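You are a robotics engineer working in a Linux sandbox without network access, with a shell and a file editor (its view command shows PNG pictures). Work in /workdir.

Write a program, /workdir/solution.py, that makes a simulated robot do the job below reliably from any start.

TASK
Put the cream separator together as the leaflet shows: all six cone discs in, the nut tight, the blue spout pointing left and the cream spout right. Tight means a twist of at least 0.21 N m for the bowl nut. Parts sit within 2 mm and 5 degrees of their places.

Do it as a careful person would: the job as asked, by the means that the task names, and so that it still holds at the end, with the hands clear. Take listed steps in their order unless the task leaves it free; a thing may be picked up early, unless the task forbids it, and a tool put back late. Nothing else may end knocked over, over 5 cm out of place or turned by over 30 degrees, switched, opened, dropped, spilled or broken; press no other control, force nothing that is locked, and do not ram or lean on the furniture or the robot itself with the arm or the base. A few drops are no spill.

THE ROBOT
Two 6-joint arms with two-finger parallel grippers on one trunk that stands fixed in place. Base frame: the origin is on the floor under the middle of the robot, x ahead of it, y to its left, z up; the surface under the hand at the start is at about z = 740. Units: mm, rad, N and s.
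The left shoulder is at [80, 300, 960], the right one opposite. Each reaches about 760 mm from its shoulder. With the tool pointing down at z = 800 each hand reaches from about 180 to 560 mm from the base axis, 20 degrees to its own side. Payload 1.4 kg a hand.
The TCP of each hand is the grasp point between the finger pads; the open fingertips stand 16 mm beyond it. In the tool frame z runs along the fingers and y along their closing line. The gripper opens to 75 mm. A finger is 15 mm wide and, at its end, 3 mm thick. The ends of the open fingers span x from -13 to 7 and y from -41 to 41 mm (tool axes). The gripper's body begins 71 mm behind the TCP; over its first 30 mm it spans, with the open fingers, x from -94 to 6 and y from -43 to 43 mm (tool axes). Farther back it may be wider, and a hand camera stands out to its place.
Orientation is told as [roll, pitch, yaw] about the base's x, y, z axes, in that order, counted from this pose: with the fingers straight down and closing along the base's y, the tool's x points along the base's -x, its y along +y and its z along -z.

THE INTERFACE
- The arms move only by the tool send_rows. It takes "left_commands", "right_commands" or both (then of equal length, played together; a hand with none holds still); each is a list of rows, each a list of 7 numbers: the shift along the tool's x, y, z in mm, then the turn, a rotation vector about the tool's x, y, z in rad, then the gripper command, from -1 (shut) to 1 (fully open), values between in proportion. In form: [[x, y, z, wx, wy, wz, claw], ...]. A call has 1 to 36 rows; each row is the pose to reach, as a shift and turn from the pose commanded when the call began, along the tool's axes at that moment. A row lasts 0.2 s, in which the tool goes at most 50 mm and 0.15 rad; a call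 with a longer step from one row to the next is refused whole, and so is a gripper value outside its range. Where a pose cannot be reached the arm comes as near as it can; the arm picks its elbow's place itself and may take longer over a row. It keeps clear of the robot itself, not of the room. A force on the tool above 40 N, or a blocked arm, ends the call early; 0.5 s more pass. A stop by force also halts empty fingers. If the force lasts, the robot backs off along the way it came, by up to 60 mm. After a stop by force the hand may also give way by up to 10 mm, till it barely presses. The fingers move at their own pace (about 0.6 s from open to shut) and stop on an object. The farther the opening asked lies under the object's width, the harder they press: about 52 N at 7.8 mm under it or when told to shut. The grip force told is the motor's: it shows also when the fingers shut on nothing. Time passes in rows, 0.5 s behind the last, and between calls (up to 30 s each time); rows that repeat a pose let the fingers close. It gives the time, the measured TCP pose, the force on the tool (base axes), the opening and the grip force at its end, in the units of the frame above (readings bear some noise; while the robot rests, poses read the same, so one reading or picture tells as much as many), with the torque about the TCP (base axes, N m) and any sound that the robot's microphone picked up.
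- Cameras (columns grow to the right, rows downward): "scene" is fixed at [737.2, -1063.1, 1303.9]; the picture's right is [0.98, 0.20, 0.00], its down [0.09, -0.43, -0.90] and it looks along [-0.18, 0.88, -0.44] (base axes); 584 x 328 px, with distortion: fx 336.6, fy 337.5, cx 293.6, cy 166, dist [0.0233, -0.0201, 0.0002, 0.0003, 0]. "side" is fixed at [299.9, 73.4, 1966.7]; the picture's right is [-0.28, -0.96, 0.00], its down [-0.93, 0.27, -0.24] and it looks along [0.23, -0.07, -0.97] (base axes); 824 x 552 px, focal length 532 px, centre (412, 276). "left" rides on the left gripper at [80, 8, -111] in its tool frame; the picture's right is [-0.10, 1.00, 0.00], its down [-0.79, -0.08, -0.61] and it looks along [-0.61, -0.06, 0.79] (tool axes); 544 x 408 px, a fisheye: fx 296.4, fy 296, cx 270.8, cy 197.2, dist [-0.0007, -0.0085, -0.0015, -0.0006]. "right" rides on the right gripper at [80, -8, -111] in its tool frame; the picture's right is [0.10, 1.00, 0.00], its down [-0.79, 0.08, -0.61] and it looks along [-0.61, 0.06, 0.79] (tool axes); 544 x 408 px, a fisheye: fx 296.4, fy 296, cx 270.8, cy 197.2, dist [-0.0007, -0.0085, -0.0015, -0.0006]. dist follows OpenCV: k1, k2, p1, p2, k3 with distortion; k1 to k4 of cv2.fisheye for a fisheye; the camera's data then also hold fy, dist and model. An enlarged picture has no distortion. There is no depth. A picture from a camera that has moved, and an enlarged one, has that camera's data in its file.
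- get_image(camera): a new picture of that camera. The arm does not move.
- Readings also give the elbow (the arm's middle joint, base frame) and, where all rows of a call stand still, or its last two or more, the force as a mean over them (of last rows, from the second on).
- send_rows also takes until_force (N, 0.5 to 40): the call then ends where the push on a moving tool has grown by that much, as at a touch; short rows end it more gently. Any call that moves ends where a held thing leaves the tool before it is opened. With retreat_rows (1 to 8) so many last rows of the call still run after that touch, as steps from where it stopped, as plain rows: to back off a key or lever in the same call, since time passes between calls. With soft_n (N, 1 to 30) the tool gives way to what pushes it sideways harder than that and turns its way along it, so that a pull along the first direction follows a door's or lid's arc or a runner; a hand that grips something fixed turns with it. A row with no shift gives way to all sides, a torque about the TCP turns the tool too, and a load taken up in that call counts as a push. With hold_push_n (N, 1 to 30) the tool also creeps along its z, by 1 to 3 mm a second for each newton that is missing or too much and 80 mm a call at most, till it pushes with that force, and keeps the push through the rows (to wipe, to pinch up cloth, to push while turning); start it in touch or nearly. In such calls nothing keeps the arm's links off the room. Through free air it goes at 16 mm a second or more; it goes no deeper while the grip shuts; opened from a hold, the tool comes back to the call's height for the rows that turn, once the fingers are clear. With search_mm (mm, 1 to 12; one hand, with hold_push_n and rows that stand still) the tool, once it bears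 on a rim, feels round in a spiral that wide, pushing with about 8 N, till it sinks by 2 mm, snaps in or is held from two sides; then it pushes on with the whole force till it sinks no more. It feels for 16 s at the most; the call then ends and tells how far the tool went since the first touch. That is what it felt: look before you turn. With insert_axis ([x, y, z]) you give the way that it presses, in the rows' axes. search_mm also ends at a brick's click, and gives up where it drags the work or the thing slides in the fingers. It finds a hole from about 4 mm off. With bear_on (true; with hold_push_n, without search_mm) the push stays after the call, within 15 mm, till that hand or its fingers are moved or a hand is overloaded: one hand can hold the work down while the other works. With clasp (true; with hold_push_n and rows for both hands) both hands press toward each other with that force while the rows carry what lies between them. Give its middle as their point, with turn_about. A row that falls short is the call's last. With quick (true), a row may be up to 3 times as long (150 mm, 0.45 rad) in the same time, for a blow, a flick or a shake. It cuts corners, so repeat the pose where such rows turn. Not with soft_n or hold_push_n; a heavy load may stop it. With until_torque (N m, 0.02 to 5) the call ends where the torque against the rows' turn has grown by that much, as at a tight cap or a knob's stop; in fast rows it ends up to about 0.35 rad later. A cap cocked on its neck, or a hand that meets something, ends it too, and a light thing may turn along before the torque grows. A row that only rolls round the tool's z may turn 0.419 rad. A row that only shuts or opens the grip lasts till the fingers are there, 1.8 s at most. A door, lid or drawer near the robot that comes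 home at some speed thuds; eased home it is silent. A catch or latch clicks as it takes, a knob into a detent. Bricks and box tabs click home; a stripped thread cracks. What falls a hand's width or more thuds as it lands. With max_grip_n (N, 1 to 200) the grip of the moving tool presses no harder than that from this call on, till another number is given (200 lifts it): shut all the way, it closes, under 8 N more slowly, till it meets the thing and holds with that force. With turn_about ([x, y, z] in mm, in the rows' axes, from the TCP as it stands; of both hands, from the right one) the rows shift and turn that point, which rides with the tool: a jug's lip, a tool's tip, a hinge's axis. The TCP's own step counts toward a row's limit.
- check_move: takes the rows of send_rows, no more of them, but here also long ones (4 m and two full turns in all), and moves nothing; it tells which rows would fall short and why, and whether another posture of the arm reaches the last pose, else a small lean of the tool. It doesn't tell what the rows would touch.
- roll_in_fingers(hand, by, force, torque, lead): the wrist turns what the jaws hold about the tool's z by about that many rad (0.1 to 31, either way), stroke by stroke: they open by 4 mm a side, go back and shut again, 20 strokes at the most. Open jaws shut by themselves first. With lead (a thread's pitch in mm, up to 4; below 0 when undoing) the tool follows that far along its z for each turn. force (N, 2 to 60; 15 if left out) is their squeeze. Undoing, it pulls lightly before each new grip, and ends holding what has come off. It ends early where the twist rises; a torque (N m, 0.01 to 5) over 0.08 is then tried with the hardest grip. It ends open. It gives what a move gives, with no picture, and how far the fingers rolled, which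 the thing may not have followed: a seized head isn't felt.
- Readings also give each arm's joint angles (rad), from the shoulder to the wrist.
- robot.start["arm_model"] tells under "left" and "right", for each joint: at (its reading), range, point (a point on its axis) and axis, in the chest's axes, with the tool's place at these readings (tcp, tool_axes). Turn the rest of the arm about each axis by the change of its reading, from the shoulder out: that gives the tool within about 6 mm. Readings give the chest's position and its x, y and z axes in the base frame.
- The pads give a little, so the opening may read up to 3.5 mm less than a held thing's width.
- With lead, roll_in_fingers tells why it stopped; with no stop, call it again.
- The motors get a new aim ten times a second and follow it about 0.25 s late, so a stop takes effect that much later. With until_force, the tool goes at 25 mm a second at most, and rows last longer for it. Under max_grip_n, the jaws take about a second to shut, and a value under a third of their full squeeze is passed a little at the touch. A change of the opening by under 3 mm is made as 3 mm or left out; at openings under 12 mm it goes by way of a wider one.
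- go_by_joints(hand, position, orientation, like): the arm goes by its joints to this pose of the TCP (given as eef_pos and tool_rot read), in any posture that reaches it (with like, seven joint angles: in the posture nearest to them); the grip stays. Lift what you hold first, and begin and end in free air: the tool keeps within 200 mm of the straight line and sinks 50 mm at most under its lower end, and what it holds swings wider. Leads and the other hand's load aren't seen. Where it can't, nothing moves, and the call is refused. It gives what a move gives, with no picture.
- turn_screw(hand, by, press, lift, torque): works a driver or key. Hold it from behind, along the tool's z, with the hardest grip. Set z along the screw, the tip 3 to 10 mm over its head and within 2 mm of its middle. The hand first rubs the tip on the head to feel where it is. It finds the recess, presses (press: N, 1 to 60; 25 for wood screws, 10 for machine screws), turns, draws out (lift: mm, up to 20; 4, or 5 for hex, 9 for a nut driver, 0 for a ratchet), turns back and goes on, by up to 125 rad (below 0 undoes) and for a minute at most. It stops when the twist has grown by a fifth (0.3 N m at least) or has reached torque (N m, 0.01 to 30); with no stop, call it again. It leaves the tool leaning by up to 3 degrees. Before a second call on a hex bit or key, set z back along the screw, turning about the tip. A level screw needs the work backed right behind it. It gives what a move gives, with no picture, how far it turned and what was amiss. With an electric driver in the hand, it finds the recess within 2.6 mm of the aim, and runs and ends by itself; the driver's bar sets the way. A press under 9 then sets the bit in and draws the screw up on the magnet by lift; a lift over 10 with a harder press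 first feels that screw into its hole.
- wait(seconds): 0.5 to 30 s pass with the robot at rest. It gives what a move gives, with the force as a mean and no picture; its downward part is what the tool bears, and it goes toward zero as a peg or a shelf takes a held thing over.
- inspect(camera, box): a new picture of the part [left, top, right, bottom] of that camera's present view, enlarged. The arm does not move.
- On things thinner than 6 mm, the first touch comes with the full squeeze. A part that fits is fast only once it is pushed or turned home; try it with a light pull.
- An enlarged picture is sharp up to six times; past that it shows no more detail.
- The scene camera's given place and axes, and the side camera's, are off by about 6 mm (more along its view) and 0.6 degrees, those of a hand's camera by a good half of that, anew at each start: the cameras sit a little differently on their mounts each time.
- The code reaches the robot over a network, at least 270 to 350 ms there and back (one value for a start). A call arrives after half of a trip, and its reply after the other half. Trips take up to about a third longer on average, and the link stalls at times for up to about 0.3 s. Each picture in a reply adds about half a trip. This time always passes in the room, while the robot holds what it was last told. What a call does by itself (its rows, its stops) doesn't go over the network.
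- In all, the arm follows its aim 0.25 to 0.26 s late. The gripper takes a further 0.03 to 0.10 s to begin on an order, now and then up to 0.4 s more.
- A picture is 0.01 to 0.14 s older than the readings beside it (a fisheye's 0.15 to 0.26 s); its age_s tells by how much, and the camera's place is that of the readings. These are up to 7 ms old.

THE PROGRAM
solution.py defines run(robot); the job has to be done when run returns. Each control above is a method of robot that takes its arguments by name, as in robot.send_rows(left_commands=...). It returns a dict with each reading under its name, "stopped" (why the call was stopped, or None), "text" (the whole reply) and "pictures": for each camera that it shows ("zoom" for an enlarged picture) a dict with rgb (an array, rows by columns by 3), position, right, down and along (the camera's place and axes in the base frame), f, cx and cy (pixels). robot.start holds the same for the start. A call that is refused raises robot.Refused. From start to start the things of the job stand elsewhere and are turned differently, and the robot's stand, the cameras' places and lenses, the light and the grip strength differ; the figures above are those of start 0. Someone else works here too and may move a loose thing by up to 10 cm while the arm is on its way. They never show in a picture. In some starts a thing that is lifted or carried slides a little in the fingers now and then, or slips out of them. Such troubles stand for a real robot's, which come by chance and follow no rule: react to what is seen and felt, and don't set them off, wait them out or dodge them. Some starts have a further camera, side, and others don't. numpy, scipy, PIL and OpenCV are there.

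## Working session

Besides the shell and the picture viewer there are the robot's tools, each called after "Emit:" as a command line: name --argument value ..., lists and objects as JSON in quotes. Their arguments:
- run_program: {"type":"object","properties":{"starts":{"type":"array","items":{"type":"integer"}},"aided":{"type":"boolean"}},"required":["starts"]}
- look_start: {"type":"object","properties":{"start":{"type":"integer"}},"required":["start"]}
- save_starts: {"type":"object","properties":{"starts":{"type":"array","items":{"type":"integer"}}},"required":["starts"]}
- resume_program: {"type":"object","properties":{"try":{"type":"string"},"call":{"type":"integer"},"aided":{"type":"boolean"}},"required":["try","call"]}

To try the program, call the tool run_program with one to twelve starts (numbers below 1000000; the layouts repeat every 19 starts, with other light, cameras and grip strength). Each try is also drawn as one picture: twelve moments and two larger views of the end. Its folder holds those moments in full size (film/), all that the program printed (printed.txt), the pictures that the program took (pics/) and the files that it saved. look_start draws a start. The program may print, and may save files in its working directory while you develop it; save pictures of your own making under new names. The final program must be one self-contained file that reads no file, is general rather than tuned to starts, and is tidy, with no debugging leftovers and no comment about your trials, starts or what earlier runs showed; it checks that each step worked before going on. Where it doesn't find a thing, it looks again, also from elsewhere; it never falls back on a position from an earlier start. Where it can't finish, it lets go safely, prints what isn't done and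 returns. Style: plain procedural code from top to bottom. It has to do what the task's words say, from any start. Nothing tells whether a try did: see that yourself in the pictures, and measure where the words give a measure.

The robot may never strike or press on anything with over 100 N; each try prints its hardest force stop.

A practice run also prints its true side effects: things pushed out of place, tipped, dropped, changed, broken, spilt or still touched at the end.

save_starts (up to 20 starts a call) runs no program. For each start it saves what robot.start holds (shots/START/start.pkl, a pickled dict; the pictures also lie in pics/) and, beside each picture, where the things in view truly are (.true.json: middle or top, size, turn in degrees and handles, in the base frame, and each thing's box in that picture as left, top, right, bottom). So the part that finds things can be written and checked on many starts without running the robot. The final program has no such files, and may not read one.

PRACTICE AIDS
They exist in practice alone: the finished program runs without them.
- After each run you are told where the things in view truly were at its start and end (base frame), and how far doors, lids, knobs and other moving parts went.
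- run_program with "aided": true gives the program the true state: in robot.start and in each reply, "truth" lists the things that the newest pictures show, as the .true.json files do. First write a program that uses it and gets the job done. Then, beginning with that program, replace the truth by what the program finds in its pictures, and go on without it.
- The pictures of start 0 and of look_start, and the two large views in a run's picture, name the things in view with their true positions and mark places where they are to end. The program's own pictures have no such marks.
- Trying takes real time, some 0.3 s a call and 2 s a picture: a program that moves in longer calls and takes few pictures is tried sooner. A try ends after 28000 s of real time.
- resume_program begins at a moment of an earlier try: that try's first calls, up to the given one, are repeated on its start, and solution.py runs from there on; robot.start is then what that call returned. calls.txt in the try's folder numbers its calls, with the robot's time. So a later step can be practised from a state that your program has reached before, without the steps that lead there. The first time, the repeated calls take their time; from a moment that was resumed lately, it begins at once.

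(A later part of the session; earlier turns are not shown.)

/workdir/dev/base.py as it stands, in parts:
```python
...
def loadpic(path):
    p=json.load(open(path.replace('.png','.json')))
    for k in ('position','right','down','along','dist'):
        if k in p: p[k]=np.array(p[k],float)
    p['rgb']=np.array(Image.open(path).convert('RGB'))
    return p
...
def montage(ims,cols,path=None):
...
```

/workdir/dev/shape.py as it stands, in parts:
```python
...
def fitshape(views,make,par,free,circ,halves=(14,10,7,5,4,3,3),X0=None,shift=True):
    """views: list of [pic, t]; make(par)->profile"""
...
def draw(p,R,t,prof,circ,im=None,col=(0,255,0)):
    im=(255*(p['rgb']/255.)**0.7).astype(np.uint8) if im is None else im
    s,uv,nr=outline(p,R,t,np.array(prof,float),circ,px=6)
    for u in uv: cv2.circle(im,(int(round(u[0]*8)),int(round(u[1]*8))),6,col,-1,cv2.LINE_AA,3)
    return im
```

View /workdir/tmp/a.png

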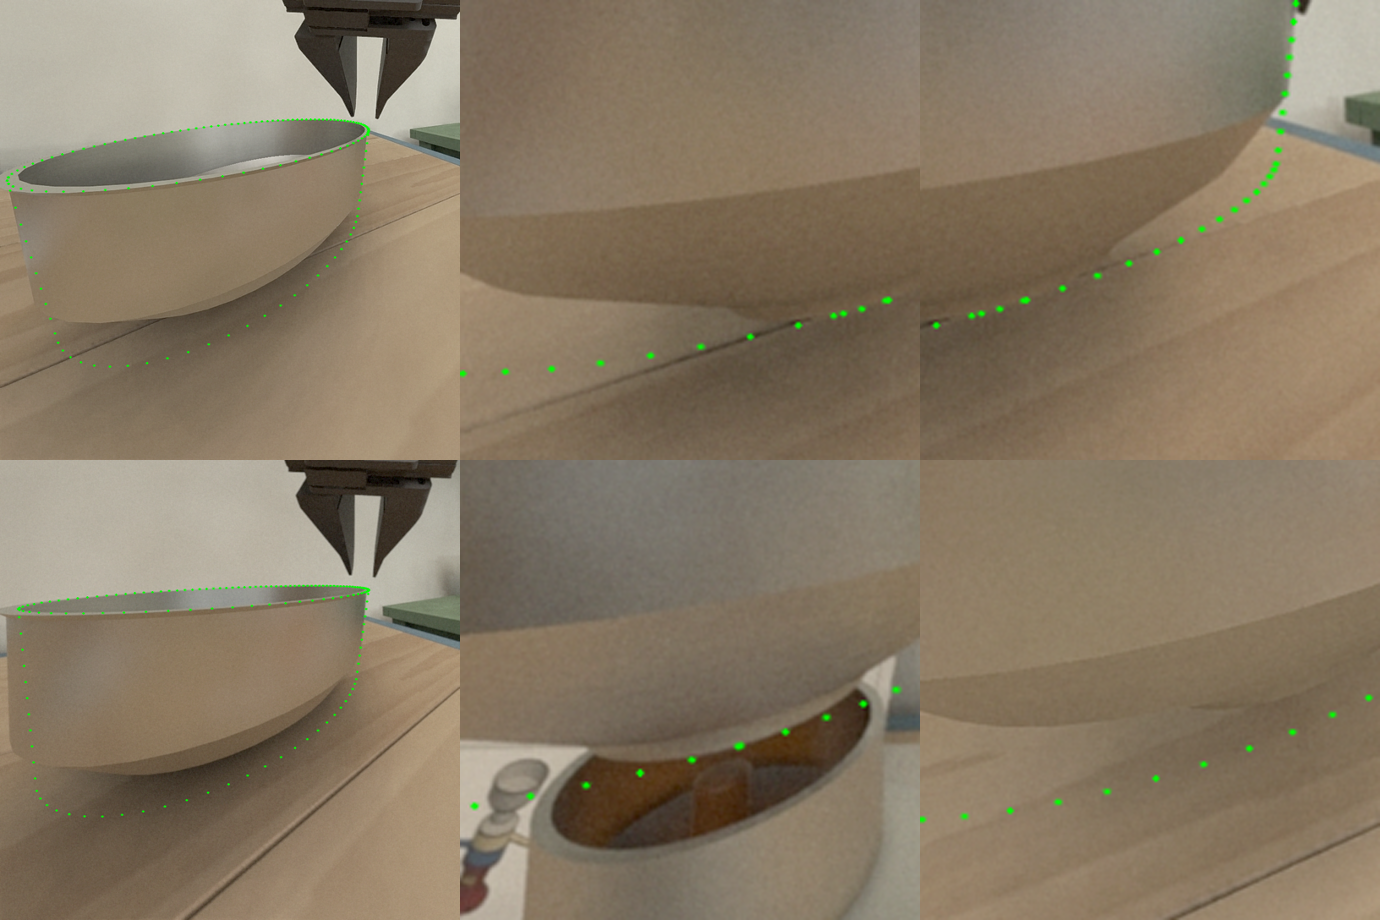

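```bash
cd /workdir/dev; cat > canfit.py <<'E'
from shape import *
np.set_printoptions(precision=2,suppress=True)
V=[('6/pics/528_zoom',(658,-453,778)),('6/pics/535_zoom',(592,-95.3,982.3)),('6/pics/524_zoom',(656,-450,741)),('0/pics/507_zoom',(704,-503,743.4)),('0/pics/511_zoom',(706.3,-504,779.8)),('0/pics/514_zoom',(594.7,-106,981)),('0/pics/516_zoom',(594.8,-102.6,985))]
views=[(loadpic('/workdir/runs/028_start'+f+'.png'),t) for f,t in V]
def make(q): return [(0,0),(q['rf'],0),(q['rf'],q['hf']),(q['rm'],q['zm']),(q['rs'],q['zs']),(q['rw'],84),(88,86),(q['ri'],86),(q['rs']-3,q['zs']+1),(30,9),(0,9)]
par=dict(rf=31,hf=7,rm=65,zm=23,rs=81.1,zs=42.4,rw=86,ri=83)
C=[1,3,4,6,7]
par,poses,e=fitshape(views,make,par,[],C,halves=(24,16,12,8),shift=False)
views=[(p,t) for (p,_),(R,t) in zip(views,poses)]
par,poses,e=fitshape(views,make,par,['rf','hf','rm','zm','rs','zs','rw','ri'],C,halves=(12,9,7,5,4,3,3),shift=False)
print({k:round(float(v),2) for k,v in par.items()},e)
for (R,t),(f,t0) in zip(poses,V): print(f,t-t0,R[:2,2]*57.3)
ims=[draw(p,R,t,make(par),C)[::-1,::-1] for (p,_),(R,t) in zip(views,poses)]
rs=lambda im:cv2.resize(im,(460,460),interpolation=cv2.INTER_CUBIC)
montage([rs(ims[2]),rs(ims[4][90:330,30:270]),rs(ims[4][90:330,230:470]),rs(ims[3]),rs(ims[6][150:330,200:380]),rs(ims[0])],3,'/workdir/tmp/a.png')
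E
OMP_NUM_THREADS=1 python canfit.py
```

```text
{'rf': 29.28, 'hf': 2.54, 'rm': 65.25, 'zm': 24.51, 'rs': 81.14, 'zs': 42.41, 'rw': 86.17, 'ri': 84.53} 0.14650009771677971
6/pics/528_zoom [-0.11 -0.11 -0.14] [-0.26  1.52]
6/pics/535_zoom [-0.09 -0.   -0.25] [ 0.68 -0.67]
6/pics/524_zoom [ 0.07 -0.71 -0.  ] [-0.75  0.38]
0/pics/507_zoom [-0.92 -0.84  0.26] [-0.03  0.86]
0/pics/511_zoom [ 0.13 -0.04  0.14] [0.45 1.16]
0/pics/514_zoom [0.36 0.11 0.16] [-0.04  0.02]
0/pics/516_zoom [0.22 0.1  0.25] [ 0.2  -0.21]
```

View /workdir/tmp/a.png

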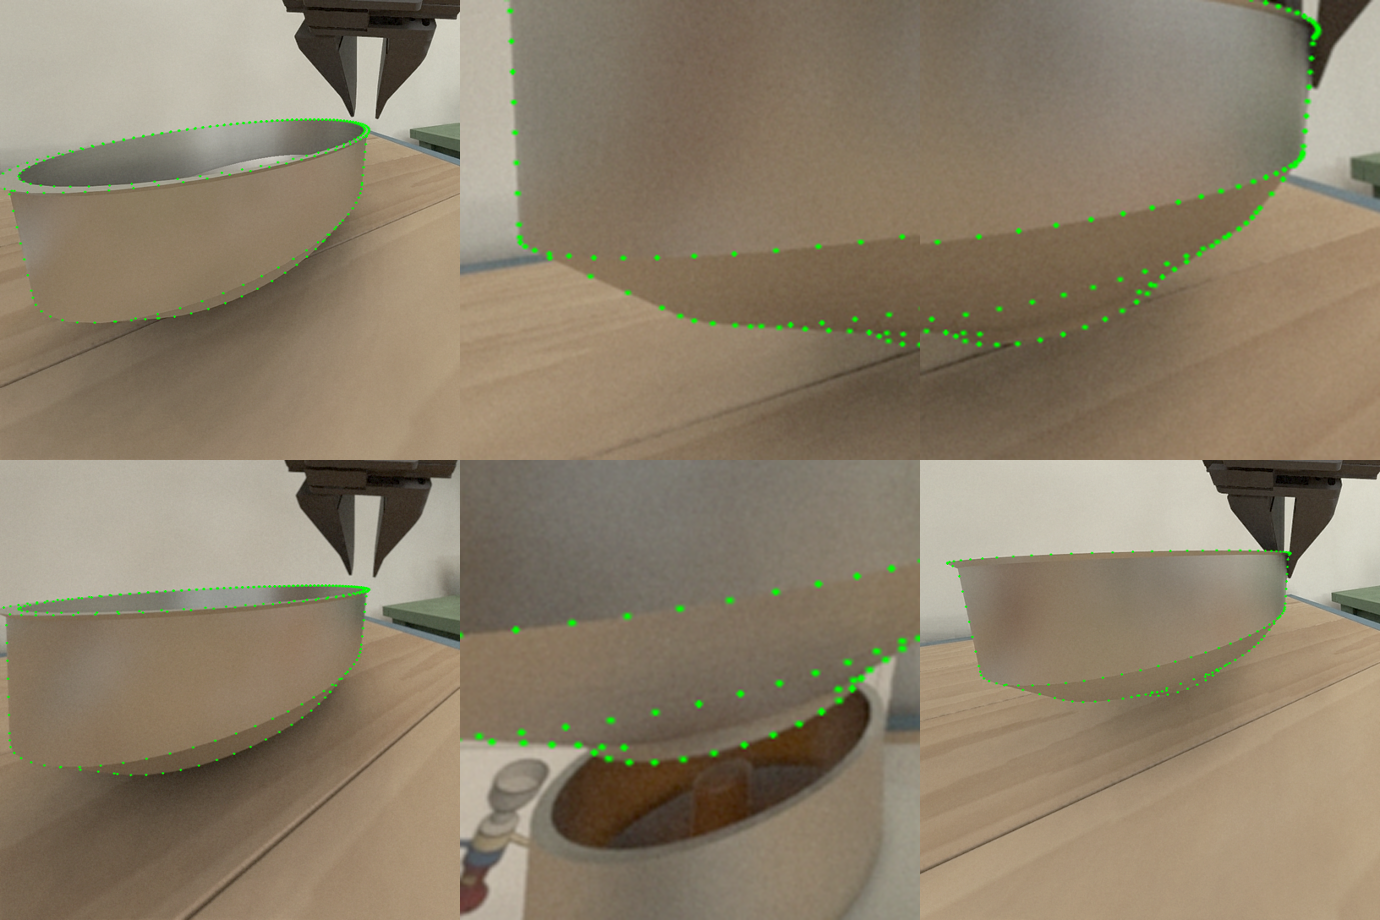

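```bash
cd /workdir; sed -n '/CHECKPOINT milk/,/CHECKPOINT chamber/p' runs/028_start0/trace.txt | cut -c1-165 | grep -v "^\[[0-9]*\] *[<>] " | head -52; sed -n '101,121p' runs/028_start0/calls.txt | tr '\n' ';'; sed -n '239,250p' runs/028_start0/calls.txt | tr '\n' ';'; sed -n '/CHECKPOINT disc 2/,/CHECKPOINT disc 3/p' runs/028_start0/trace.txt | cut -c1-165| grep -v "^\[[0-9]*\] *[<>] "
```

```text
[301] CHECKPOINT milk spout clock 896
[301]   PLAN milk spout right tilt 50 head 47 cost 1.8 spot None slack 27
[303]     see#107 r w milk spout fit 0.62 OK at [661.3  18.  740.3] axis [0.4 0. ] yaw 117.2 inno [ 2.1 -0.2  1.2]
[305]     see#108 r z milk spout fit 0.71 OK at [661.9  18.2 740.3] axis [ 0.  -0.1] yaw 117.2 inno [-0.7  0.2  1. ]
[310]     gripped r tcp [615.2  57.3 779. ] open 4.7 F [-0.2 -0.8  0.2] M [-1.  2. -4.]
[312]     see#109 r z milk spout fit 0.75 OK at [661.8  19.6 779.8] axis [-0.9  0.7] yaw 118.7 inno [1.5 1.1 0.5]
[312]     route r [(574, 30, 1007), (572, -48, 1007), (572, -48, 983)] gap 2 (ends 12 33) reach 5.4
[313]     STOPPED stopped in row 10 (right hand): the held thing left the tool; the commanded pose is now the measured one
[328]   PLAN milk spout right tilt 50 head 31 cost 1.2 spot None slack 47
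[330]     see#110 r w milk spout fit 0.49 OK at [566.6 103.  740.6] axis [ 3.  -0.3] yaw 91.0 inno [ 2.3  0.8 -2.8]
[332]     see#111 r z milk spout fit 0.50 OK at [563.9 101.4 742.3] axis [ 3.5 -0.4] yaw 91.0 inno [ 0.5  3.3 -5.7]
[337]     gripped r tcp [594.2  49.3 783. ] open 3.1 F [-0.2 -0.8  0.2] M [5. 1. 2.]
[339]     see#112 r z milk spout fit 0.79 OK at [561.2  97.8 775.5] axis [2.6 1.9] yaw 91.2 inno [-1.4 -1.8  0.6]
[341]     see#113 r z milk spout fit 0.82 OK at [ 593.  -101.5  939.9] axis [0.2 0.4] yaw 88.8 inno [-0.3 -0.3  0.1]
[341]     see#114 r z base fit 0.90 OK at [ 595.4 -103.2  740.9] axis [-0.5  0.1] inno [1.2 1.9 0.6]
[341]     see#115 r z hood fit 0.87 OK at [ 593.4 -103.   852.7] axis [-0.5  0.2] inno [ 0.1 -0.1  0.7]
[344]     lowered True to 150 is 150.4 off [-1.2  0.9] lean 0.1 r tcp [ 621.  -154.5  932.9] open 3.1 F [-0.4 -0.7 -0.4] M [-6.  3. -1.]
[345]     lowered True to 98 is 100.7 off [-0.1  0.1] lean 0.0 r tcp [ 622.4 -155.3  883.2] open 3.1 F [-0.8  0.7 -0.2] M [-5. -2.  3.]
[350]   see#116 r z base fit 0.83 OK at [ 596.2 -102.6  739.6] axis [-0.1  0.2] inno [ 3.2 -1.2  1.6]
[350]   see#117 r z hood fit 0.82 OK at [ 592.8 -103.4  853.5] axis [-0.1  0.1] inno [ 0.2  1.1 -1.3]
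[350]   see#118 r z milk spout fit 0.77 OK at [ 595.9 -102.   841. ] axis [-0.6 -0.1] yaw 86.0 inno [0.3 0.8 1.5]
[350]   SITS milk spout False [  0.6   0.6 101. ] lean 0.2 yaw 86.0
[350]   PLAN milk spout right tilt 45 head 26 cost 1.6 spot None slack 73
[352]     see#119 r w milk spout fit 0.66 OK at [ 595.3 -102.4  841.2] axis [-0.3  0. ] yaw 85.9 inno [-0.1 -0.3 -0.2]
[354]     see#120 r z milk spout fit 0.79 OK at [ 595.4 -102.6  841.6] axis [-0.5 -0. ] yaw 85.9 inno [-0.6  0.6 -0.1]
[358]     gripped r tcp [ 620.  -157.6  881.3] open 3.1 F [-1.1  0.4  0.6] M [ -8. -10.   9.]
[360]     see#121 r z milk spout fit 0.75 OK at [ 596.7 -103.3  944.5] axis [-0.1 -0.9] yaw 85.8 inno [-0.7  1.4  0.1]
[362]     see#122 r z milk spout fit 0.73 OK at [ 593.9 -103.3  945.2] axis [-0.2 -0. ] yaw 89.5 inno [-0.1  0.1 -0.1]
[362]     see#123 r z base fit 0.84 OK at [ 595.3 -103.2  741.1] axis [-0.5  0.1] inno [ 0.4  1.9 -0.7]
[362]     see#124 r z hood fit 0.88 OK at [ 593.4 -103.1  853. ] axis [-0.6  0.1] inno [-0.2  0.1  0.4]
[363]     lowered True to 150 is 149.6 off [-0.1  0.1] lean 0.3 r tcp [ 622.7 -154.3  929.3] open 3.1 F [-3.4  0.2 -1.6] M [-9. -8.  0.]
[364]     lowered True to 98 is 100.9 off [ 1.4 -0.1] lean 0.3 r tcp [ 624.2 -154.8  880.5] open 3.1 F [ 0.  -0.1  0.5] M [-14.   3.  -5.]
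[369]   see#125 r z base fit 0.85 OK at [ 596.1 -102.6  739.7] axis [-0.1  0.3] inno [ 2.7 -1.   1.6]
[369]   see#126 r z hood fit 0.82 OK at [ 592.9 -103.3  853.6] axis [-0.3  0.1] inno [ 0.2  1.1 -1.3]
[369]   see#127 r z milk spout fit 0.76 OK at [ 596.6 -102.7  841.2] axis [-0.6 -0. ] yaw 90.4 inno [-0.8  1.   1.8]
[369]   SITS milk spout True [  1.2  -0.2 101.3] lean 0.2 yaw 90.4
[369] CHECKPOINT cream spout clock 1074
[369]   PLAN cream spout right tilt 45 head 14 cost 0.5 spot None slack 299
[371]     see#128 r w cream spout fit 0.78 OK at [ 441.2 -279.1  739.7] axis [-0.6  0.2] yaw -96.5 inno [-1.3  1.3  1.5]
[373]     see#129 r z cream spout fit 0.73 OK at [ 441.1 -279.3  739.1] axis [0.1 0.3] yaw -96.2 inno [-0.3 -1.2 -0.2]
[375]     gripped r tcp [ 425.1 -221.7  778.5] open 4.2 F [-0.2 -0.4  2.1] M [-4.  4.  0.]
[377]     see#130 r z cream spout fit 0.77 OK at [ 443.  -277.9  780.6] axis [-0.6  0.8] yaw -95.1 inno [0.4 1.2 1.1]
[378]     STOPPED stopped in row 9 (right hand): the held thing left the tool; the commanded pose is now the measured one
[393]   PLAN cream spout right tilt 45 head 28 cost 0.5 spot None slack 300
[395]     see#131 r w cream spout fit 0.77 OK at [ 431.  -198.3  738.8] axis [-0.5  0.1] yaw -81.6 inno [-1.7 -1.6  2.9]
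[397]     see#132 r z cream spout fit 0.77 OK at [ 431.3 -198.8  738.8] axis [-0.6 -0.1] yaw -82.1 inno [-1.2 -0.4 -0. ]
[399]     gripped r tcp [ 400.4 -147.2  777.3] open 4.2 F [0.  0.8 1.2] M [0. 9. 0.]
[401]     see#133 r z cream spout fit 0.79 OK at [ 430.8 -196.9  777.9] axis [-0.2  0. ] yaw -78.3 inno [ 1.4 -0.4  0.7]
[403]     see#134 r z cream spout fit 0.76 OK at [ 593.8 -102.2  942.4] axis [ 0.6 -0.3] yaw -91.5 inno [ 0.7 -0.  -0.7]
[403]     see#135 r z milk spout fit 0.68 OK at [ 596.5 -103.   841.3] axis [-0.5  0. ] yaw 90.3 inno [ 1.3 -0.9  1.8]
[405]     lowered True to 160 is 160.9 off [0.9 0.9] lean 0.3 r tcp [574.1 -47.6 940.2] open 4.2 F [2.7 0.6 0. ] M [7. 5. 0.]
[406]     lowered True to 134 is 137.9 off [1.1 0.1] lean 0.4 r tcp [574.7 -48.5 917.3] open 4.2 F [-1.1  0.1  0.2] M [ 2.  1. -5.]
101 288.8 s inspect;102 297.0 s send_rows;103 297.3 s get_image;104 300.6 s send_rows;105 300.9 s inspect;106 304.1 s send_rows;107 307.3 s send_rows;108 310.8 s send_rows;109 311.1 s inspect;110 318.7 s send_rows;111 320.4 s send_rows;112 320.7 s inspect;113 323.3 s send_rows;114 325.6 s send_rows;115 329.4 s send_rows;116 333.1 s send_rows;117 334.4 s send_rows;118 335.8 s send_rows;119 338.8 s send_rows;120 339.2 s inspect;121 347.5 s send_rows;239 682.0 s send_rows;240 683.6 s send_rows;241 684.0 s inspect;242 689.3 s send_rows;243 692.1 s send_rows;244 699.8 s send_rows;245 701.1 s send_rows;246 702.7 s send_rows;247 703.1 s inspect;248 708.4 s send_rows;249 711.3 s send_rows;250 719.1 s send_rows;[58] CHECKPOINT disc 2 clock 169
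[58]   PLAN disc 2 right tilt 45 head 60 cost 0.6 spot None slack 120
[60]     see#15 r w disc 2 fit 0.76 OK at [391.6 148.6 758.6] axis [0.2 0.1] inno [ 1.6 -1.5  1.2]
[62]     see#16 r z disc 2 fit 0.82 OK at [391.5 148.5 758.6] axis [-0.1 -0.4] inno [ 0.2  0.2 -0.3]
[64]     gripped r tcp [388.3 143.7 767.3] open 58.8 F [-1.5 -1.5  1.1] M [ 6. -4.  3.]
[66]     see#17 r z disc 2 fit 0.87 OK at [390.9 148.7 797.1] axis [ 2.  -0.8] inno [ 0.8  0.3 -0.4]
[69]     see#18 r z disc 2 fit 0.84 OK at [ 595.  -101.5  944. ] axis [-0.3 -0.3] inno [-0.   0.   0.9]
[69]     see#19 r z base fit 0.87 OK at [ 595.5 -102.8  740.7] axis [-0.4 -0. ] inno [0.6 1.8 0. ]
[69]     see#20 r z disc 1 fit 0.87 OK at [ 594.8 -103.3  854.8] axis [-0.7 -0.1] inno [-0.1  0.3 -0.3]
[73]     wiggled True r tcp [ 586.1 -105.8  913.7] open 58.5 F [ 0.6 -0.1 -0.1] M [2. 7. 2.]
[74]     lowered True to 163 is 160.6 off [-2.4 -0. ] lean 0.6 r tcp [ 586.8 -104.9  909.4] open 58.5 F [ 1.6  1.1 -0.1] M [-5.  5.  4.]
[75]     lowered True to 124 is 125.2 off [-1.5 -0.5] lean 0.3 r tcp [ 587.8 -105.4  874. ] open 58.5 F [ 0.3 -0.7  1. ] M [-3.  7. -1.]
[79]   see#21 r z base fit 0.77 OK at [ 595.5 -102.8  740.6] axis [-0.4 -0.1] inno [-0.1  2.   0.1]
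[79]   see#22 r z disc 1 fit 0.88 OK at [ 594.2 -103.5  855. ] axis [-1.  -0.1] inno [ 0.   0.4 -1.3]
[79]   see#23 r z disc 2 fit 0.82 OK at [ 594.6 -103.2  858.4] axis [-0.4  0.1] inno [-0.3  0.1 -0.8]
[79]   SITS disc 2 True [ -0.3  -0.4 118.1] lean 0.1 yaw -40.6
[79] CHECKPOINT disc 3 clock 228
```

```bash
cd /workdir && wc -l src/*.py dev/*.py && cat src/01_geometry.py src/02_shapes.py src/03_pictures.py
```

```text
    86 src/01_geometry.py
   129 src/02_shapes.py
   148 src/03_pictures.py
    39 src/04_arm.py
   139 src/05_belief.py
   135 src/06_seeing.py
   174 src/07_finding.py
    96 src/08_moving.py
   121 src/09_room.py
   139 src/10_planning.py
   246 src/11_handling.py
    77 src/12_job.py
    64 dev/armfit.py
    36 dev/armreg.py
    49 dev/armreg2.py
    56 dev/base.py
    12 dev/bias.py
    13 dev/calib.py
    15 dev/canfit.py
    11 dev/col.py
     4 dev/core.py
    87 dev/dbg.py
     9 dev/det1.py
    32 dev/det2.py
    25 dev/det3.py
    20 dev/det4.py
    47 dev/fing.py
    23 dev/fr.py
    29 dev/full.py
    33 dev/kin.py
    14 dev/lag.py
    18 dev/lag2.py
    21 dev/lay.py
    89 dev/match.py
    31 dev/meas1.py
    16 dev/meas2.py
    26 dev/meas3.py
    21 dev/mv.py
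    28 dev/off1.py
    14 dev/off2.py
    10 dev/off3.py
    29 dev/plan1.py
    11 dev/s1.py
     8 dev/s2.py
    12 dev/sagfit.py
    98 dev/shape.py
     8 dev/show.py
     7 dev/sub.py
    29 dev/t1.py
    29 dev/t2.py
    32 dev/t3.py
    13 dev/top.py
    43 dev/tube.py
    52 dev/x0.py
     8 dev/x1.py
    21 dev/x2.py
    22 dev/x3.py
    14 dev/x4.py
    20 dev/x5.py
    22 dev/x6.py
    19 dev/x7.py
    33 dev/x8.py
    16 dev/x9.py
  2928 total
"""Puts the cream separator together. Units: mm, rad, N. Poses are 4 x 4 matrices."""
from types import SimpleNamespace

import cv2
import numpy as np
from scipy.spatial.transform import Rotation

TABLE = 740.0
SIDE = {'left': 1.0, 'right': -1.0}
DOWN = np.diag([-1.0, 1.0, -1.0])
DEG = np.pi / 180


# ---------------------------------------------------------------- poses

def pose(place=(0, 0, 0), axes=np.eye(3)):
    T = np.zeros(np.broadcast_shapes(np.shape(place)[:-1], axes.shape[:-2]) + (4, 4))
    T[..., :3, :3], T[..., :3, 3], T[..., 3, 3] = axes, place, 1
    return T


def turn(vector):
    return cv2.Rodrigues(np.array(vector, float))[0]


def turn_vector(axes):
    return Rotation.from_matrix(axes).as_rotvec()


def spin(axis, angle):
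    c, s = np.cos(angle), np.sin(angle)
    i, j = (axis + 1) % 3, (axis + 2) % 3
    R = np.zeros(np.shape(angle) + (3, 3))
    R[..., axis, axis], R[..., i, i], R[..., i, j], R[..., j, i], R[..., j, j] = 1, c, -s, s, c
    return R


def inverse(T):
    return pose(-T[:3, 3] @ T[:3, :3], T[:3, :3].T)


def carry_points(T, points):
    if T.ndim > 2:
        return points @ np.swapaxes(T[..., :3, :3], -1, -2) + T[..., None, :3, 3]
    return np.asarray(points, float) @ T[:3, :3].T + T[:3, 3]


def shifted(T, shift):
    return pose(T[..., :3, 3] + shift, T[..., :3, :3])


def raised(T, height):
    return shifted(T, [0, 0, height])


def nudged(T, change):
    """T shifted by change[:3] and turned about its own origin by change[3:], in the outer frame's axes."""
    return pose(T[..., :3, 3] + change[:3], turn(change[3:]) @ T[..., :3, :3])


def difference(T, origin):
    return np.r_[T[:3, 3] - origin[:3, 3], turn_vector(T[:3, :3] @ origin[:3, :3].T)]


def wrap(angle):
    return (angle + np.pi) % (2 * np.pi) - np.pi


def yaw_of(T):
    return np.arctan2(T[1, 0], T[0, 0])


def lean_of(T):
    return np.arccos(np.clip(T[2, 2], -1, 1))


def circle(radius, height, count):
    angle = np.arange(count) * 2 * np.pi / count
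    return np.c_[radius * np.cos(angle), radius * np.sin(angle), np.full(count, height)]


def tool_axes(tilt, heading):
    """Fingers tilted from straight down toward the heading, closing along a level line."""
    return spin(2, heading) @ spin(1, -tilt) @ DOWN


# ---------------------------------------------------------------- shapes of the parts
# Every part is a turned shape: (radius, height, edge weight) round its section, anticlockwise.

SECTION = {
    'base': [(0, 0, 0), (72, 0, .6), (72, 8, .6), (50, 16, 0), (43, 35, 0), (42, 94, 0), (61.5, 94, 1), (61.5, 106, 1),
             (58.5, 106, .7), (58.5, 100, 0), (37, 100, 0), (37, 108, 1), (31, 108, .5), (31, 110.5, .7), (16, 128, .7),
             (8.85, 128, .5), (8.85, 186, .5), (7.35, 189, 1), (0, 189, 0)],
    'ring': [(31.6, 0, 1), (36, 0, 1), (36, 4, 1), (31.6, 4, 1)],
    'disc': [(28, 0, 0), (30, 0, 1), (30, 1.45, 1), (16, 18.1, 1), (9.5, 18.1, 1), (9.5, 16.5, 0), (15, 16.5, 0)],
    'necked disc': [(28, 0, 0), (30, 0, 1), (30, 1.45, 1), (16, 18.1, 1), (12.5, 18.1, .5), (12.5, 36.2, 1),
                    (9.5, 36.2, 1), (9.5, 16.5, 0), (15, 16.5, 0)],
    'hood': [(32, 0, 0), (35, 0, 1), (35, 30, 1), (16.5, 52, 1), (16.5, 67, 1), (9.45, 67, 1), (9.45, 50, 0),
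             (32, 28, 0)],
    'nut': [(9.3, 0, 0), (15.1, 0, 1), (15.1, 12, 1), (9.3, 12, 1)],
    'milk spout': [(48, 0, 0), (57, 0, .5), (57, 6, 0), (61.5, 6, 1), (61.5, 42, 1), (58.45, 42, 1), (58.45, 9, 0),
                   (50.3, 8.6, .3), (33, 60, 1), (30.85, 60, 1)],
    'cream spout': [(49, 0, 0), (57, 0, .5), (57, 6, 0), (61.5, 6, 1), (61.5, 42, 1), (58.45, 42, 1), (58.45, 9.5, 0),
                    (51, 9.5, .3), (21, 42, 1), (18.76, 42, 1)],
    'chamber': [(0, 0, 0), (56.6, 0, .5), (56.6, 6, 0), (61.5, 6, 1), (61.5, 9, 1), (36, 26, 1), (36, 56, 1),
                (33, 56, 1), (33, 26, .5), (0, 26, 0)],
    'float': [(0, 0, 0), (29, 0, 1), (29, 8, 1), (6, 10.7, .5), (6, 25, 1), (0, 25, 0)],
    'can': [(0, 0, 0), (31, 0, .3), (31, 15, 0), (84.5, 42, 1), (88, 86, 1), (84.5, 86, 1), (79.4, 42.5, .3),
            (25, 17, 0), (0, 17, 0)],
    'tube': [(0, 0, 0), (7, 0, .01), (7, 68, .01), (5.6, 71.9, .01), (2.2, 74.4, .01), (0, 74.4, 0)],
    'board': [(0, 0, 0), (56, 0, 0), (56, 8, 0), (0, 8, 0)],
    'peg': [(0, 0, 0), (12, 0, 0), (12, 41, 0), (0, 41, 0)],
    'bar': [(0, 0, 0), (4.5, 0, 0), (4.5, 36, 0), (0, 36, 0)],
    'crank': [(0, 0, 0), (22, 0, 0), (22, 130, 0), (0, 130, 0)],
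}
SECTION = {kind: np.array(rows, float) for kind, rows in SECTION.items()}
TUBE = pose((61.5, 0, 22), spin(1, np.pi / 2 + 0.134))
RADIUS = {kind: rows[:, 0].max() for kind, rows in SECTION.items()}
HEIGHT = {kind: rows[:, 1].max() for kind, rows in SECTION.items()}
DISCS = [f'disc {n}' for n in range(1, 7)]
ORDER = ['ring', *DISCS, 'necked disc', 'hood', 'nut', 'milk spout', 'cream spout', 'chamber', 'float', 'can']

# A finger's outline as the hand's camera sees it, in tool axes, y counted outward from its pad.
FINGER_INNER = np.array([(6.7, 0, 14.6), (-4.6, 0, 14.9), (-19.5, 0, -2.8), (-32.2, 0, -24)])
FINGER_OUTER = np.array([(6.4, 2.7, 15), (6.4, 7.55, -11.9), (6.6, 16, -32.6), (6.5, 23, -48.9), (10.1, 22.7, -58.9)])


def kind_of(name):
    return 'disc' if name in DISCS else name


def solids(kind, T):
    """The turned shapes that make up a part, each with its pose."""
    return [(kind, T), ('tube', T @ TUBE)] if kind.endswith('spout') else [(kind, T)]


def hidden(points, eye, section):
    """Which points a turned shape hides from the eye (all in the shape's frame)."""
    sight = eye - points
    r0, z0 = section[:, 0:1], section[:, 1:2]
    r1, z1 = np.roll(r0, -1), np.roll(z0, -1)
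    z1 = np.where(np.abs(z1 - z0) < 0.02, z0 + 0.02, z1)
    slope = (r1 - r0) / (z1 - z0)
    u, v = r0 + slope * (points[:, 2] - z0), slope * sight[:, 2]
    a = (sight[:, :2] ** 2).sum(1) - v * v
    b = (points[:, :2] * sight[:, :2]).sum(1) - u * v
    c = (points[:, :2] ** 2).sum(1) - u * u
    covered = np.zeros(len(points), bool)
    with np.errstate(all='ignore'):
        root = np.sqrt(b * b - a * c)
        for s in ((-b - root) / a, (-b + root) / a):
            z = points[:, 2] + s * sight[:, 2]
            covered |= ((s > 0) & (s < 1) & ((z - z0) * (z - z1) < 0)).any(0)
    return covered


def turned_edges(kind, eye, step):
    """The edges of a turned shape that show from the eye: points, directions and weights in its frame."""
    section = SECTION[kind]
    corner, weight = section[:, :2], section[:, 2]
    run = np.roll(corner, -1, 0) - corner
    length = np.linalg.norm(run, axis=1)
    normal = np.c_[run[:, 1], -run[:, 0]] / length[:, None]
    rows = []
    for i in np.flatnonzero(weight):
        count = max(12, int(2 * np.pi * corner[i, 0] / step))
        angle = np.arange(count) * 2 * np.pi / count
        toward = np.c_[eye[0] * np.cos(angle) + eye[1] * np.sin(angle), np.full(count, eye[2])] - corner[i]
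        crease = (toward @ normal[i] > 0) & (toward @ normal[i - 1] > 0)
        strength = weight[i] * np.where(crease, 0.05 if kind == 'ring' else 0.6, 1)
        rows.append(np.c_[angle, strength, np.tile(np.r_[corner[i], normal[i] + normal[i - 1], 0, 0, 1], (count, 1))])
        if normal[i, 0] < 0.2 or length[i] < 2 or not weight[(i + 1) % len(weight)]:
            continue
        graze = (normal[i] @ corner[i] - normal[i, 1] * eye[2]) / (normal[i, 0] * np.hypot(*eye[:2]) + 1e-9)
        if abs(graze) < 0.98:
            count = max(1, int(length[i] / step))
            along = corner[i] + (np.arange(count)[:, None] + 0.5) / count * run[i]
            for sign in (-1, 1):
                angle = np.arctan2(eye[1], eye[0]) + sign * np.arccos(graze)
                rows.append(np.c_[np.tile([angle, 1], (count, 1)), along,
                                  np.tile(np.r_[normal[i], run[i] / length[i], 0], (count, 1))])
    angle, strength, r, z, out_r, out_z, run_r, run_z, around = np.vstack(rows).T
    c, s = np.cos(angle), np.sin(angle)
    points = np.c_[r * c, r * s, z]
    shown = ~hidden(points + 0.1 * np.c_[out_r * c, out_r * s, out_z], eye, section)
    return points[shown], np.c_[run_r * c - around * s, run_r * s + around * c, run_z][shown], strength[shown]


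def part_edges(kind, T, eye, step, blockers=()):
    """The edges of a part that show from the eye, past its own solids and the blockers, in the part's frame."""
    found = []
    for shape, local in solids(kind, np.eye(4)):
        points, directions, weights = turned_edges(shape, carry_points(inverse(T @ local), eye), step)
        world = carry_points(T @ local, points)
        shown = np.ones(len(points), bool)
        for other, place in [s for s in solids(kind, T) if s[0] != shape] + list(blockers):
            back = inverse(place)
            shown &= ~hidden(carry_points(back, world + 0.002 * (eye - world)), carry_points(back, eye), SECTION[other])
        found.append((carry_points(local, points[shown]), directions[shown] @ local[:3, :3].T, weights[shown]))
    return [np.concatenate(column) for column in zip(*found)]


def finger_edges(opening):
    points, directions = [], []
    tip = FINGER_OUTER[0] * [1, 0, 1] + [[0, 0.5, 0], [0, 2, 0]]
    for line, counts in ((FINGER_INNER, (3, 10, 5)), (FINGER_OUTER, (10, 6, 3, 3)), (tip, (4,))):
        for a, b, count in zip(line, line[1:], counts):
            along = a + (np.arange(count)[:, None] + 0.5) / count * (b - a) + [0, opening / 2, 0]
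            for sign in (1, -1):
                points.append(along * [1, sign, 1])
                directions.append(np.tile((b - a) / np.linalg.norm(b - a) * [1, sign, 1], (count, 1)))
    points = np.vstack(points)
    return points, np.vstack(directions), np.ones(len(points))


# ---------------------------------------------------------------- pictures and edges

BINS = 12


def project(picture, points):
    """Pixels of points given in the camera's frame."""
    x, y, z = np.moveaxis(points, -1, 0)
    if picture.get('model') == 'fisheye':
        r = np.hypot(x, y) + 1e-9
        angle = np.arctan2(r, z)
        scale = angle * np.polyval([*picture['dist'][::-1], 1], angle ** 2) / r
    else:
        scale = 1 / np.maximum(z, 1)
        if picture.get('dist') is not None:
            scale = scale * np.polyval([*picture['dist'][1::-1], 1], np.minimum((x * x + y * y) * scale ** 2, 2))
    return np.stack([picture['f'] * x * scale + picture['cx'],
                     picture.get('fy', picture['f']) * y * scale + picture['cy']], -1)


def camera_pose(picture):
    u, _, vt = np.linalg.svd(np.array([picture['right'], picture['down'], picture['along']], float).T)
    return pose(picture['position'], u @ vt)


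def sample(image, pixels):
    pixels = pixels.astype(np.float32)
    return cv2.remap(image, pixels[..., 0], pixels[..., 1], cv2.INTER_LINEAR, borderMode=cv2.BORDER_REPLICATE)


def find_edges(picture):
    """Adds a softened picture and maps of its thin edges, one for each direction."""
    soft = cv2.GaussianBlur(np.sqrt(picture['rgb'].astype(np.float32) + 4), (0, 0), 0.9)
    gx, gy = cv2.Sobel(soft, -1, 1, 0) / 8, cv2.Sobel(soft, -1, 0, 1) / 8
    xx, xy, yy = [cv2.GaussianBlur(a.sum(2), (0, 0), 0.8) for a in (gx * gx, gx * gy, gy * gy)]
    size, angle = np.sqrt(np.hypot(xx - yy, 2 * xy)), 0.5 * np.arctan2(2 * xy, xx - yy)
    noise = float(np.percentile(np.sqrt(xx + yy), 35))
    grid = np.stack(np.meshgrid(np.arange(size.shape[1]), np.arange(size.shape[0])), -1).astype(np.float32)
    across = np.stack([np.cos(angle), np.sin(angle)], -1)
    near = {k: sample(size, grid + k * across) for k in (-3, -1, 1, 3)}
    sharp = size - 0.7 * np.minimum(near[3], near[-3])
    edge = (size >= np.maximum(near[1], near[-1])) * sharp ** 2 / (sharp ** 2 + (2 * noise + 0.03) ** 2)
    edge = edge / np.abs(across).max(2) * picture['free']
    off = [np.abs((angle * BINS / np.pi - k + BINS / 2) % BINS - BINS / 2) for k in range(BINS)]
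    picture.update(soft=soft, noise=noise, levels={},
                   thin=[(edge * np.clip(1.5 - d, 0, 1)).astype(np.float32) for d in off])


def edge_level(picture, blur):
    """The edge maps spread by `blur` pixels, less their local mean so that clutter scores nothing."""
    if blur not in picture['levels']:
        shrink, maps = max(1, blur // 2), []
        for edge in picture['thin']:
            edge = edge[:edge.shape[0] // shrink * shrink, :edge.shape[1] // shrink * shrink]
            edge = cv2.resize(edge, None, fx=1 / shrink, fy=1 / shrink, interpolation=cv2.INTER_AREA)
            edge = np.minimum(cv2.GaussianBlur(edge, (0, 0), blur / shrink) * blur * 2.5, 1)
            window = (8 * blur // shrink) | 1
            maps.append(np.pad(edge - 0.7 * cv2.blur(edge, (window, window)), 1))
        picture['levels'][blur] = shrink, np.array(maps)
    return picture['levels'][blur]


def edge_score(picture, blur, pixels, normals, weights):
    """How well outlines (one to each row of pixels) lie on the picture's edges, from 0 to about 0.7."""
    shrink, maps = edge_level(picture, blur)
    _, rows, columns = maps.shape
    direction = np.round(np.arctan2(normals[:, 1], normals[:, 0]) * BINS / np.pi).astype(np.int32) % BINS
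    x = np.clip((pixels[..., 0] + 0.5) / shrink + 1, 0, columns - 1).astype(np.int32)
    y = np.clip((pixels[..., 1] + 0.5) / shrink + 1, 0, rows - 1).astype(np.int32)
    return maps.ravel()[(direction * rows + y) * columns + x] @ (weights / weights.sum()).astype(np.float32)


def drawn(picture, T, edges):
    """Edges of a body whose pose in the camera is T: pixels, normals, weights, and how the pixels move with T."""
    points = carry_points(T, edges[0])
    pixels = project(picture, points)
    rows, columns = picture['free'].shape
    at = np.clip(np.round(pixels).astype(int), 0, [columns - 1, rows - 1])
    keep = picture['free'][at[:, 1], at[:, 0]] & (points[:, 2] > 5)
    points, pixels = points[keep], pixels[keep]
    slope = np.stack([project(picture, points + 0.05 * e) - pixels for e in np.eye(3)], -1) / 0.05
    along = np.einsum('nij,nj->ni', slope, edges[1][keep] @ T[:3, :3].T)
    normals = np.c_[along[:, 1], -along[:, 0]] / (np.linalg.norm(along, axis=1, keepdims=True) + 1e-9)
    moves = np.concatenate([slope, np.cross((points - T[:3, 3])[:, None], slope)], -1)
    return pixels, normals, edges[2][keep], moves


def best_few(guesses, scores, count, scale, gap):
    order = np.argsort(-scores)[:600]
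    guesses, scores = guesses[order], scores[order]
    alive, kept = np.ones(len(order), bool), []
    while alive.any() and len(kept) < count:
        kept.append(np.argmax(alive))
        alive &= np.linalg.norm((guesses - guesses[kept[-1]]) * scale, axis=1) > gap
    return guesses[kept], scores[kept]


def search(picture, pixels, normals, weights, moves):
    """The best few changes, in standard deviations, that lay the outline on the picture's edges; coarse to fine."""
    across = np.einsum('ni,nik->nk', normals, moves)
    values, modes = np.linalg.eigh((across * weights[:, None]).T @ across / weights.sum())
    reach = np.sqrt(np.maximum(values[-6:], 1e-9))
    modes = modes[:, -6:]
    flat = (moves @ modes).reshape(-1, len(reach)).T.astype(np.float32)
    pixels = pixels.astype(np.float32)

    def score(guesses, blur):
        placed = pixels + (guesses.astype(np.float32) @ flat).reshape(len(guesses), -1, 2)
        return edge_score(picture, blur, placed, normals, weights) - 0.004 * (guesses ** 2).sum(1)

    blur = 1
    while blur < 32 and np.prod(np.maximum(1, 5 * reach / blur)) > 6000:
        blur *= 2
    counts = np.maximum(1, np.round(5.2 * reach / blur)).astype(int)
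    guesses = np.stack(np.meshgrid(*[(np.arange(n) - (n - 1) / 2) * 5.4 / n for n in counts]), -1)
    guesses = guesses.reshape(-1, len(reach))
    guesses = guesses[(guesses ** 2).sum(1) < 12]
    scores, count, dice = score(guesses, blur), 24, np.random.default_rng(0)
    while blur:
        guesses = best_few(guesses, scores, count, reach, 1.5 * blur)[0]
        finer = max(1, blur // 2)
        scores = score(guesses, finer)
        for spread in (0.6, 0.4, 0.25):
            tries = dice.normal(size=(len(guesses), 50, len(reach))) * spread * np.minimum(blur / reach, 1.3)
            tries += guesses[:, None]
            results = score(tries.reshape(-1, len(reach)), finer).reshape(len(guesses), -1)
            better = results.max(1) > scores
            guesses[better] = tries[np.arange(len(guesses)), results.argmax(1)][better]
            scores = np.maximum(scores, results.max(1))
        blur, count = blur // 2, max(8, count * 2 // 3)
    return best_few(guesses, scores, 3, reach, 2)[0] @ modes.T


def edge_offsets(picture, pixels, normals, half):
    """How far along each normal the nearest clear edge lies, and how clear it is."""
    steps = np.arange(-half - 1, half + 2)
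    line = pixels[:, None] + steps[:, None] * normals[:, None]
    sideways = np.c_[-normals[:, 1], normals[:, 0]][:, None]
    strip = sum(sample(picture['soft'], line + k * sideways) for k in (-2, -1, 0, 1, 2)) / 5
    contrast = np.linalg.norm(strip[:, 2:] - strip[:, :-2], axis=2)
    a, b, c = contrast[:, :-2], contrast[:, 1:-1], contrast[:, 2:]
    merit = ((b >= a) & (b > c)) * b / (b + 0.3) * np.exp(-0.5 * (steps[2:-2] / (0.6 * half)) ** 2)
    at = np.arange(len(merit)), merit.argmax(1)
    a, b, c = a[at], b[at], c[at]
    offsets = steps[2:-2][at[1]] + np.clip(0.5 * (a - c) / np.minimum(a - 2 * b + c, -1e-6), -0.5, 0.5)
    return offsets, (merit[at] > 0) * b * b / (b * b + (3 * picture['noise'] + 0.08) ** 2)
```

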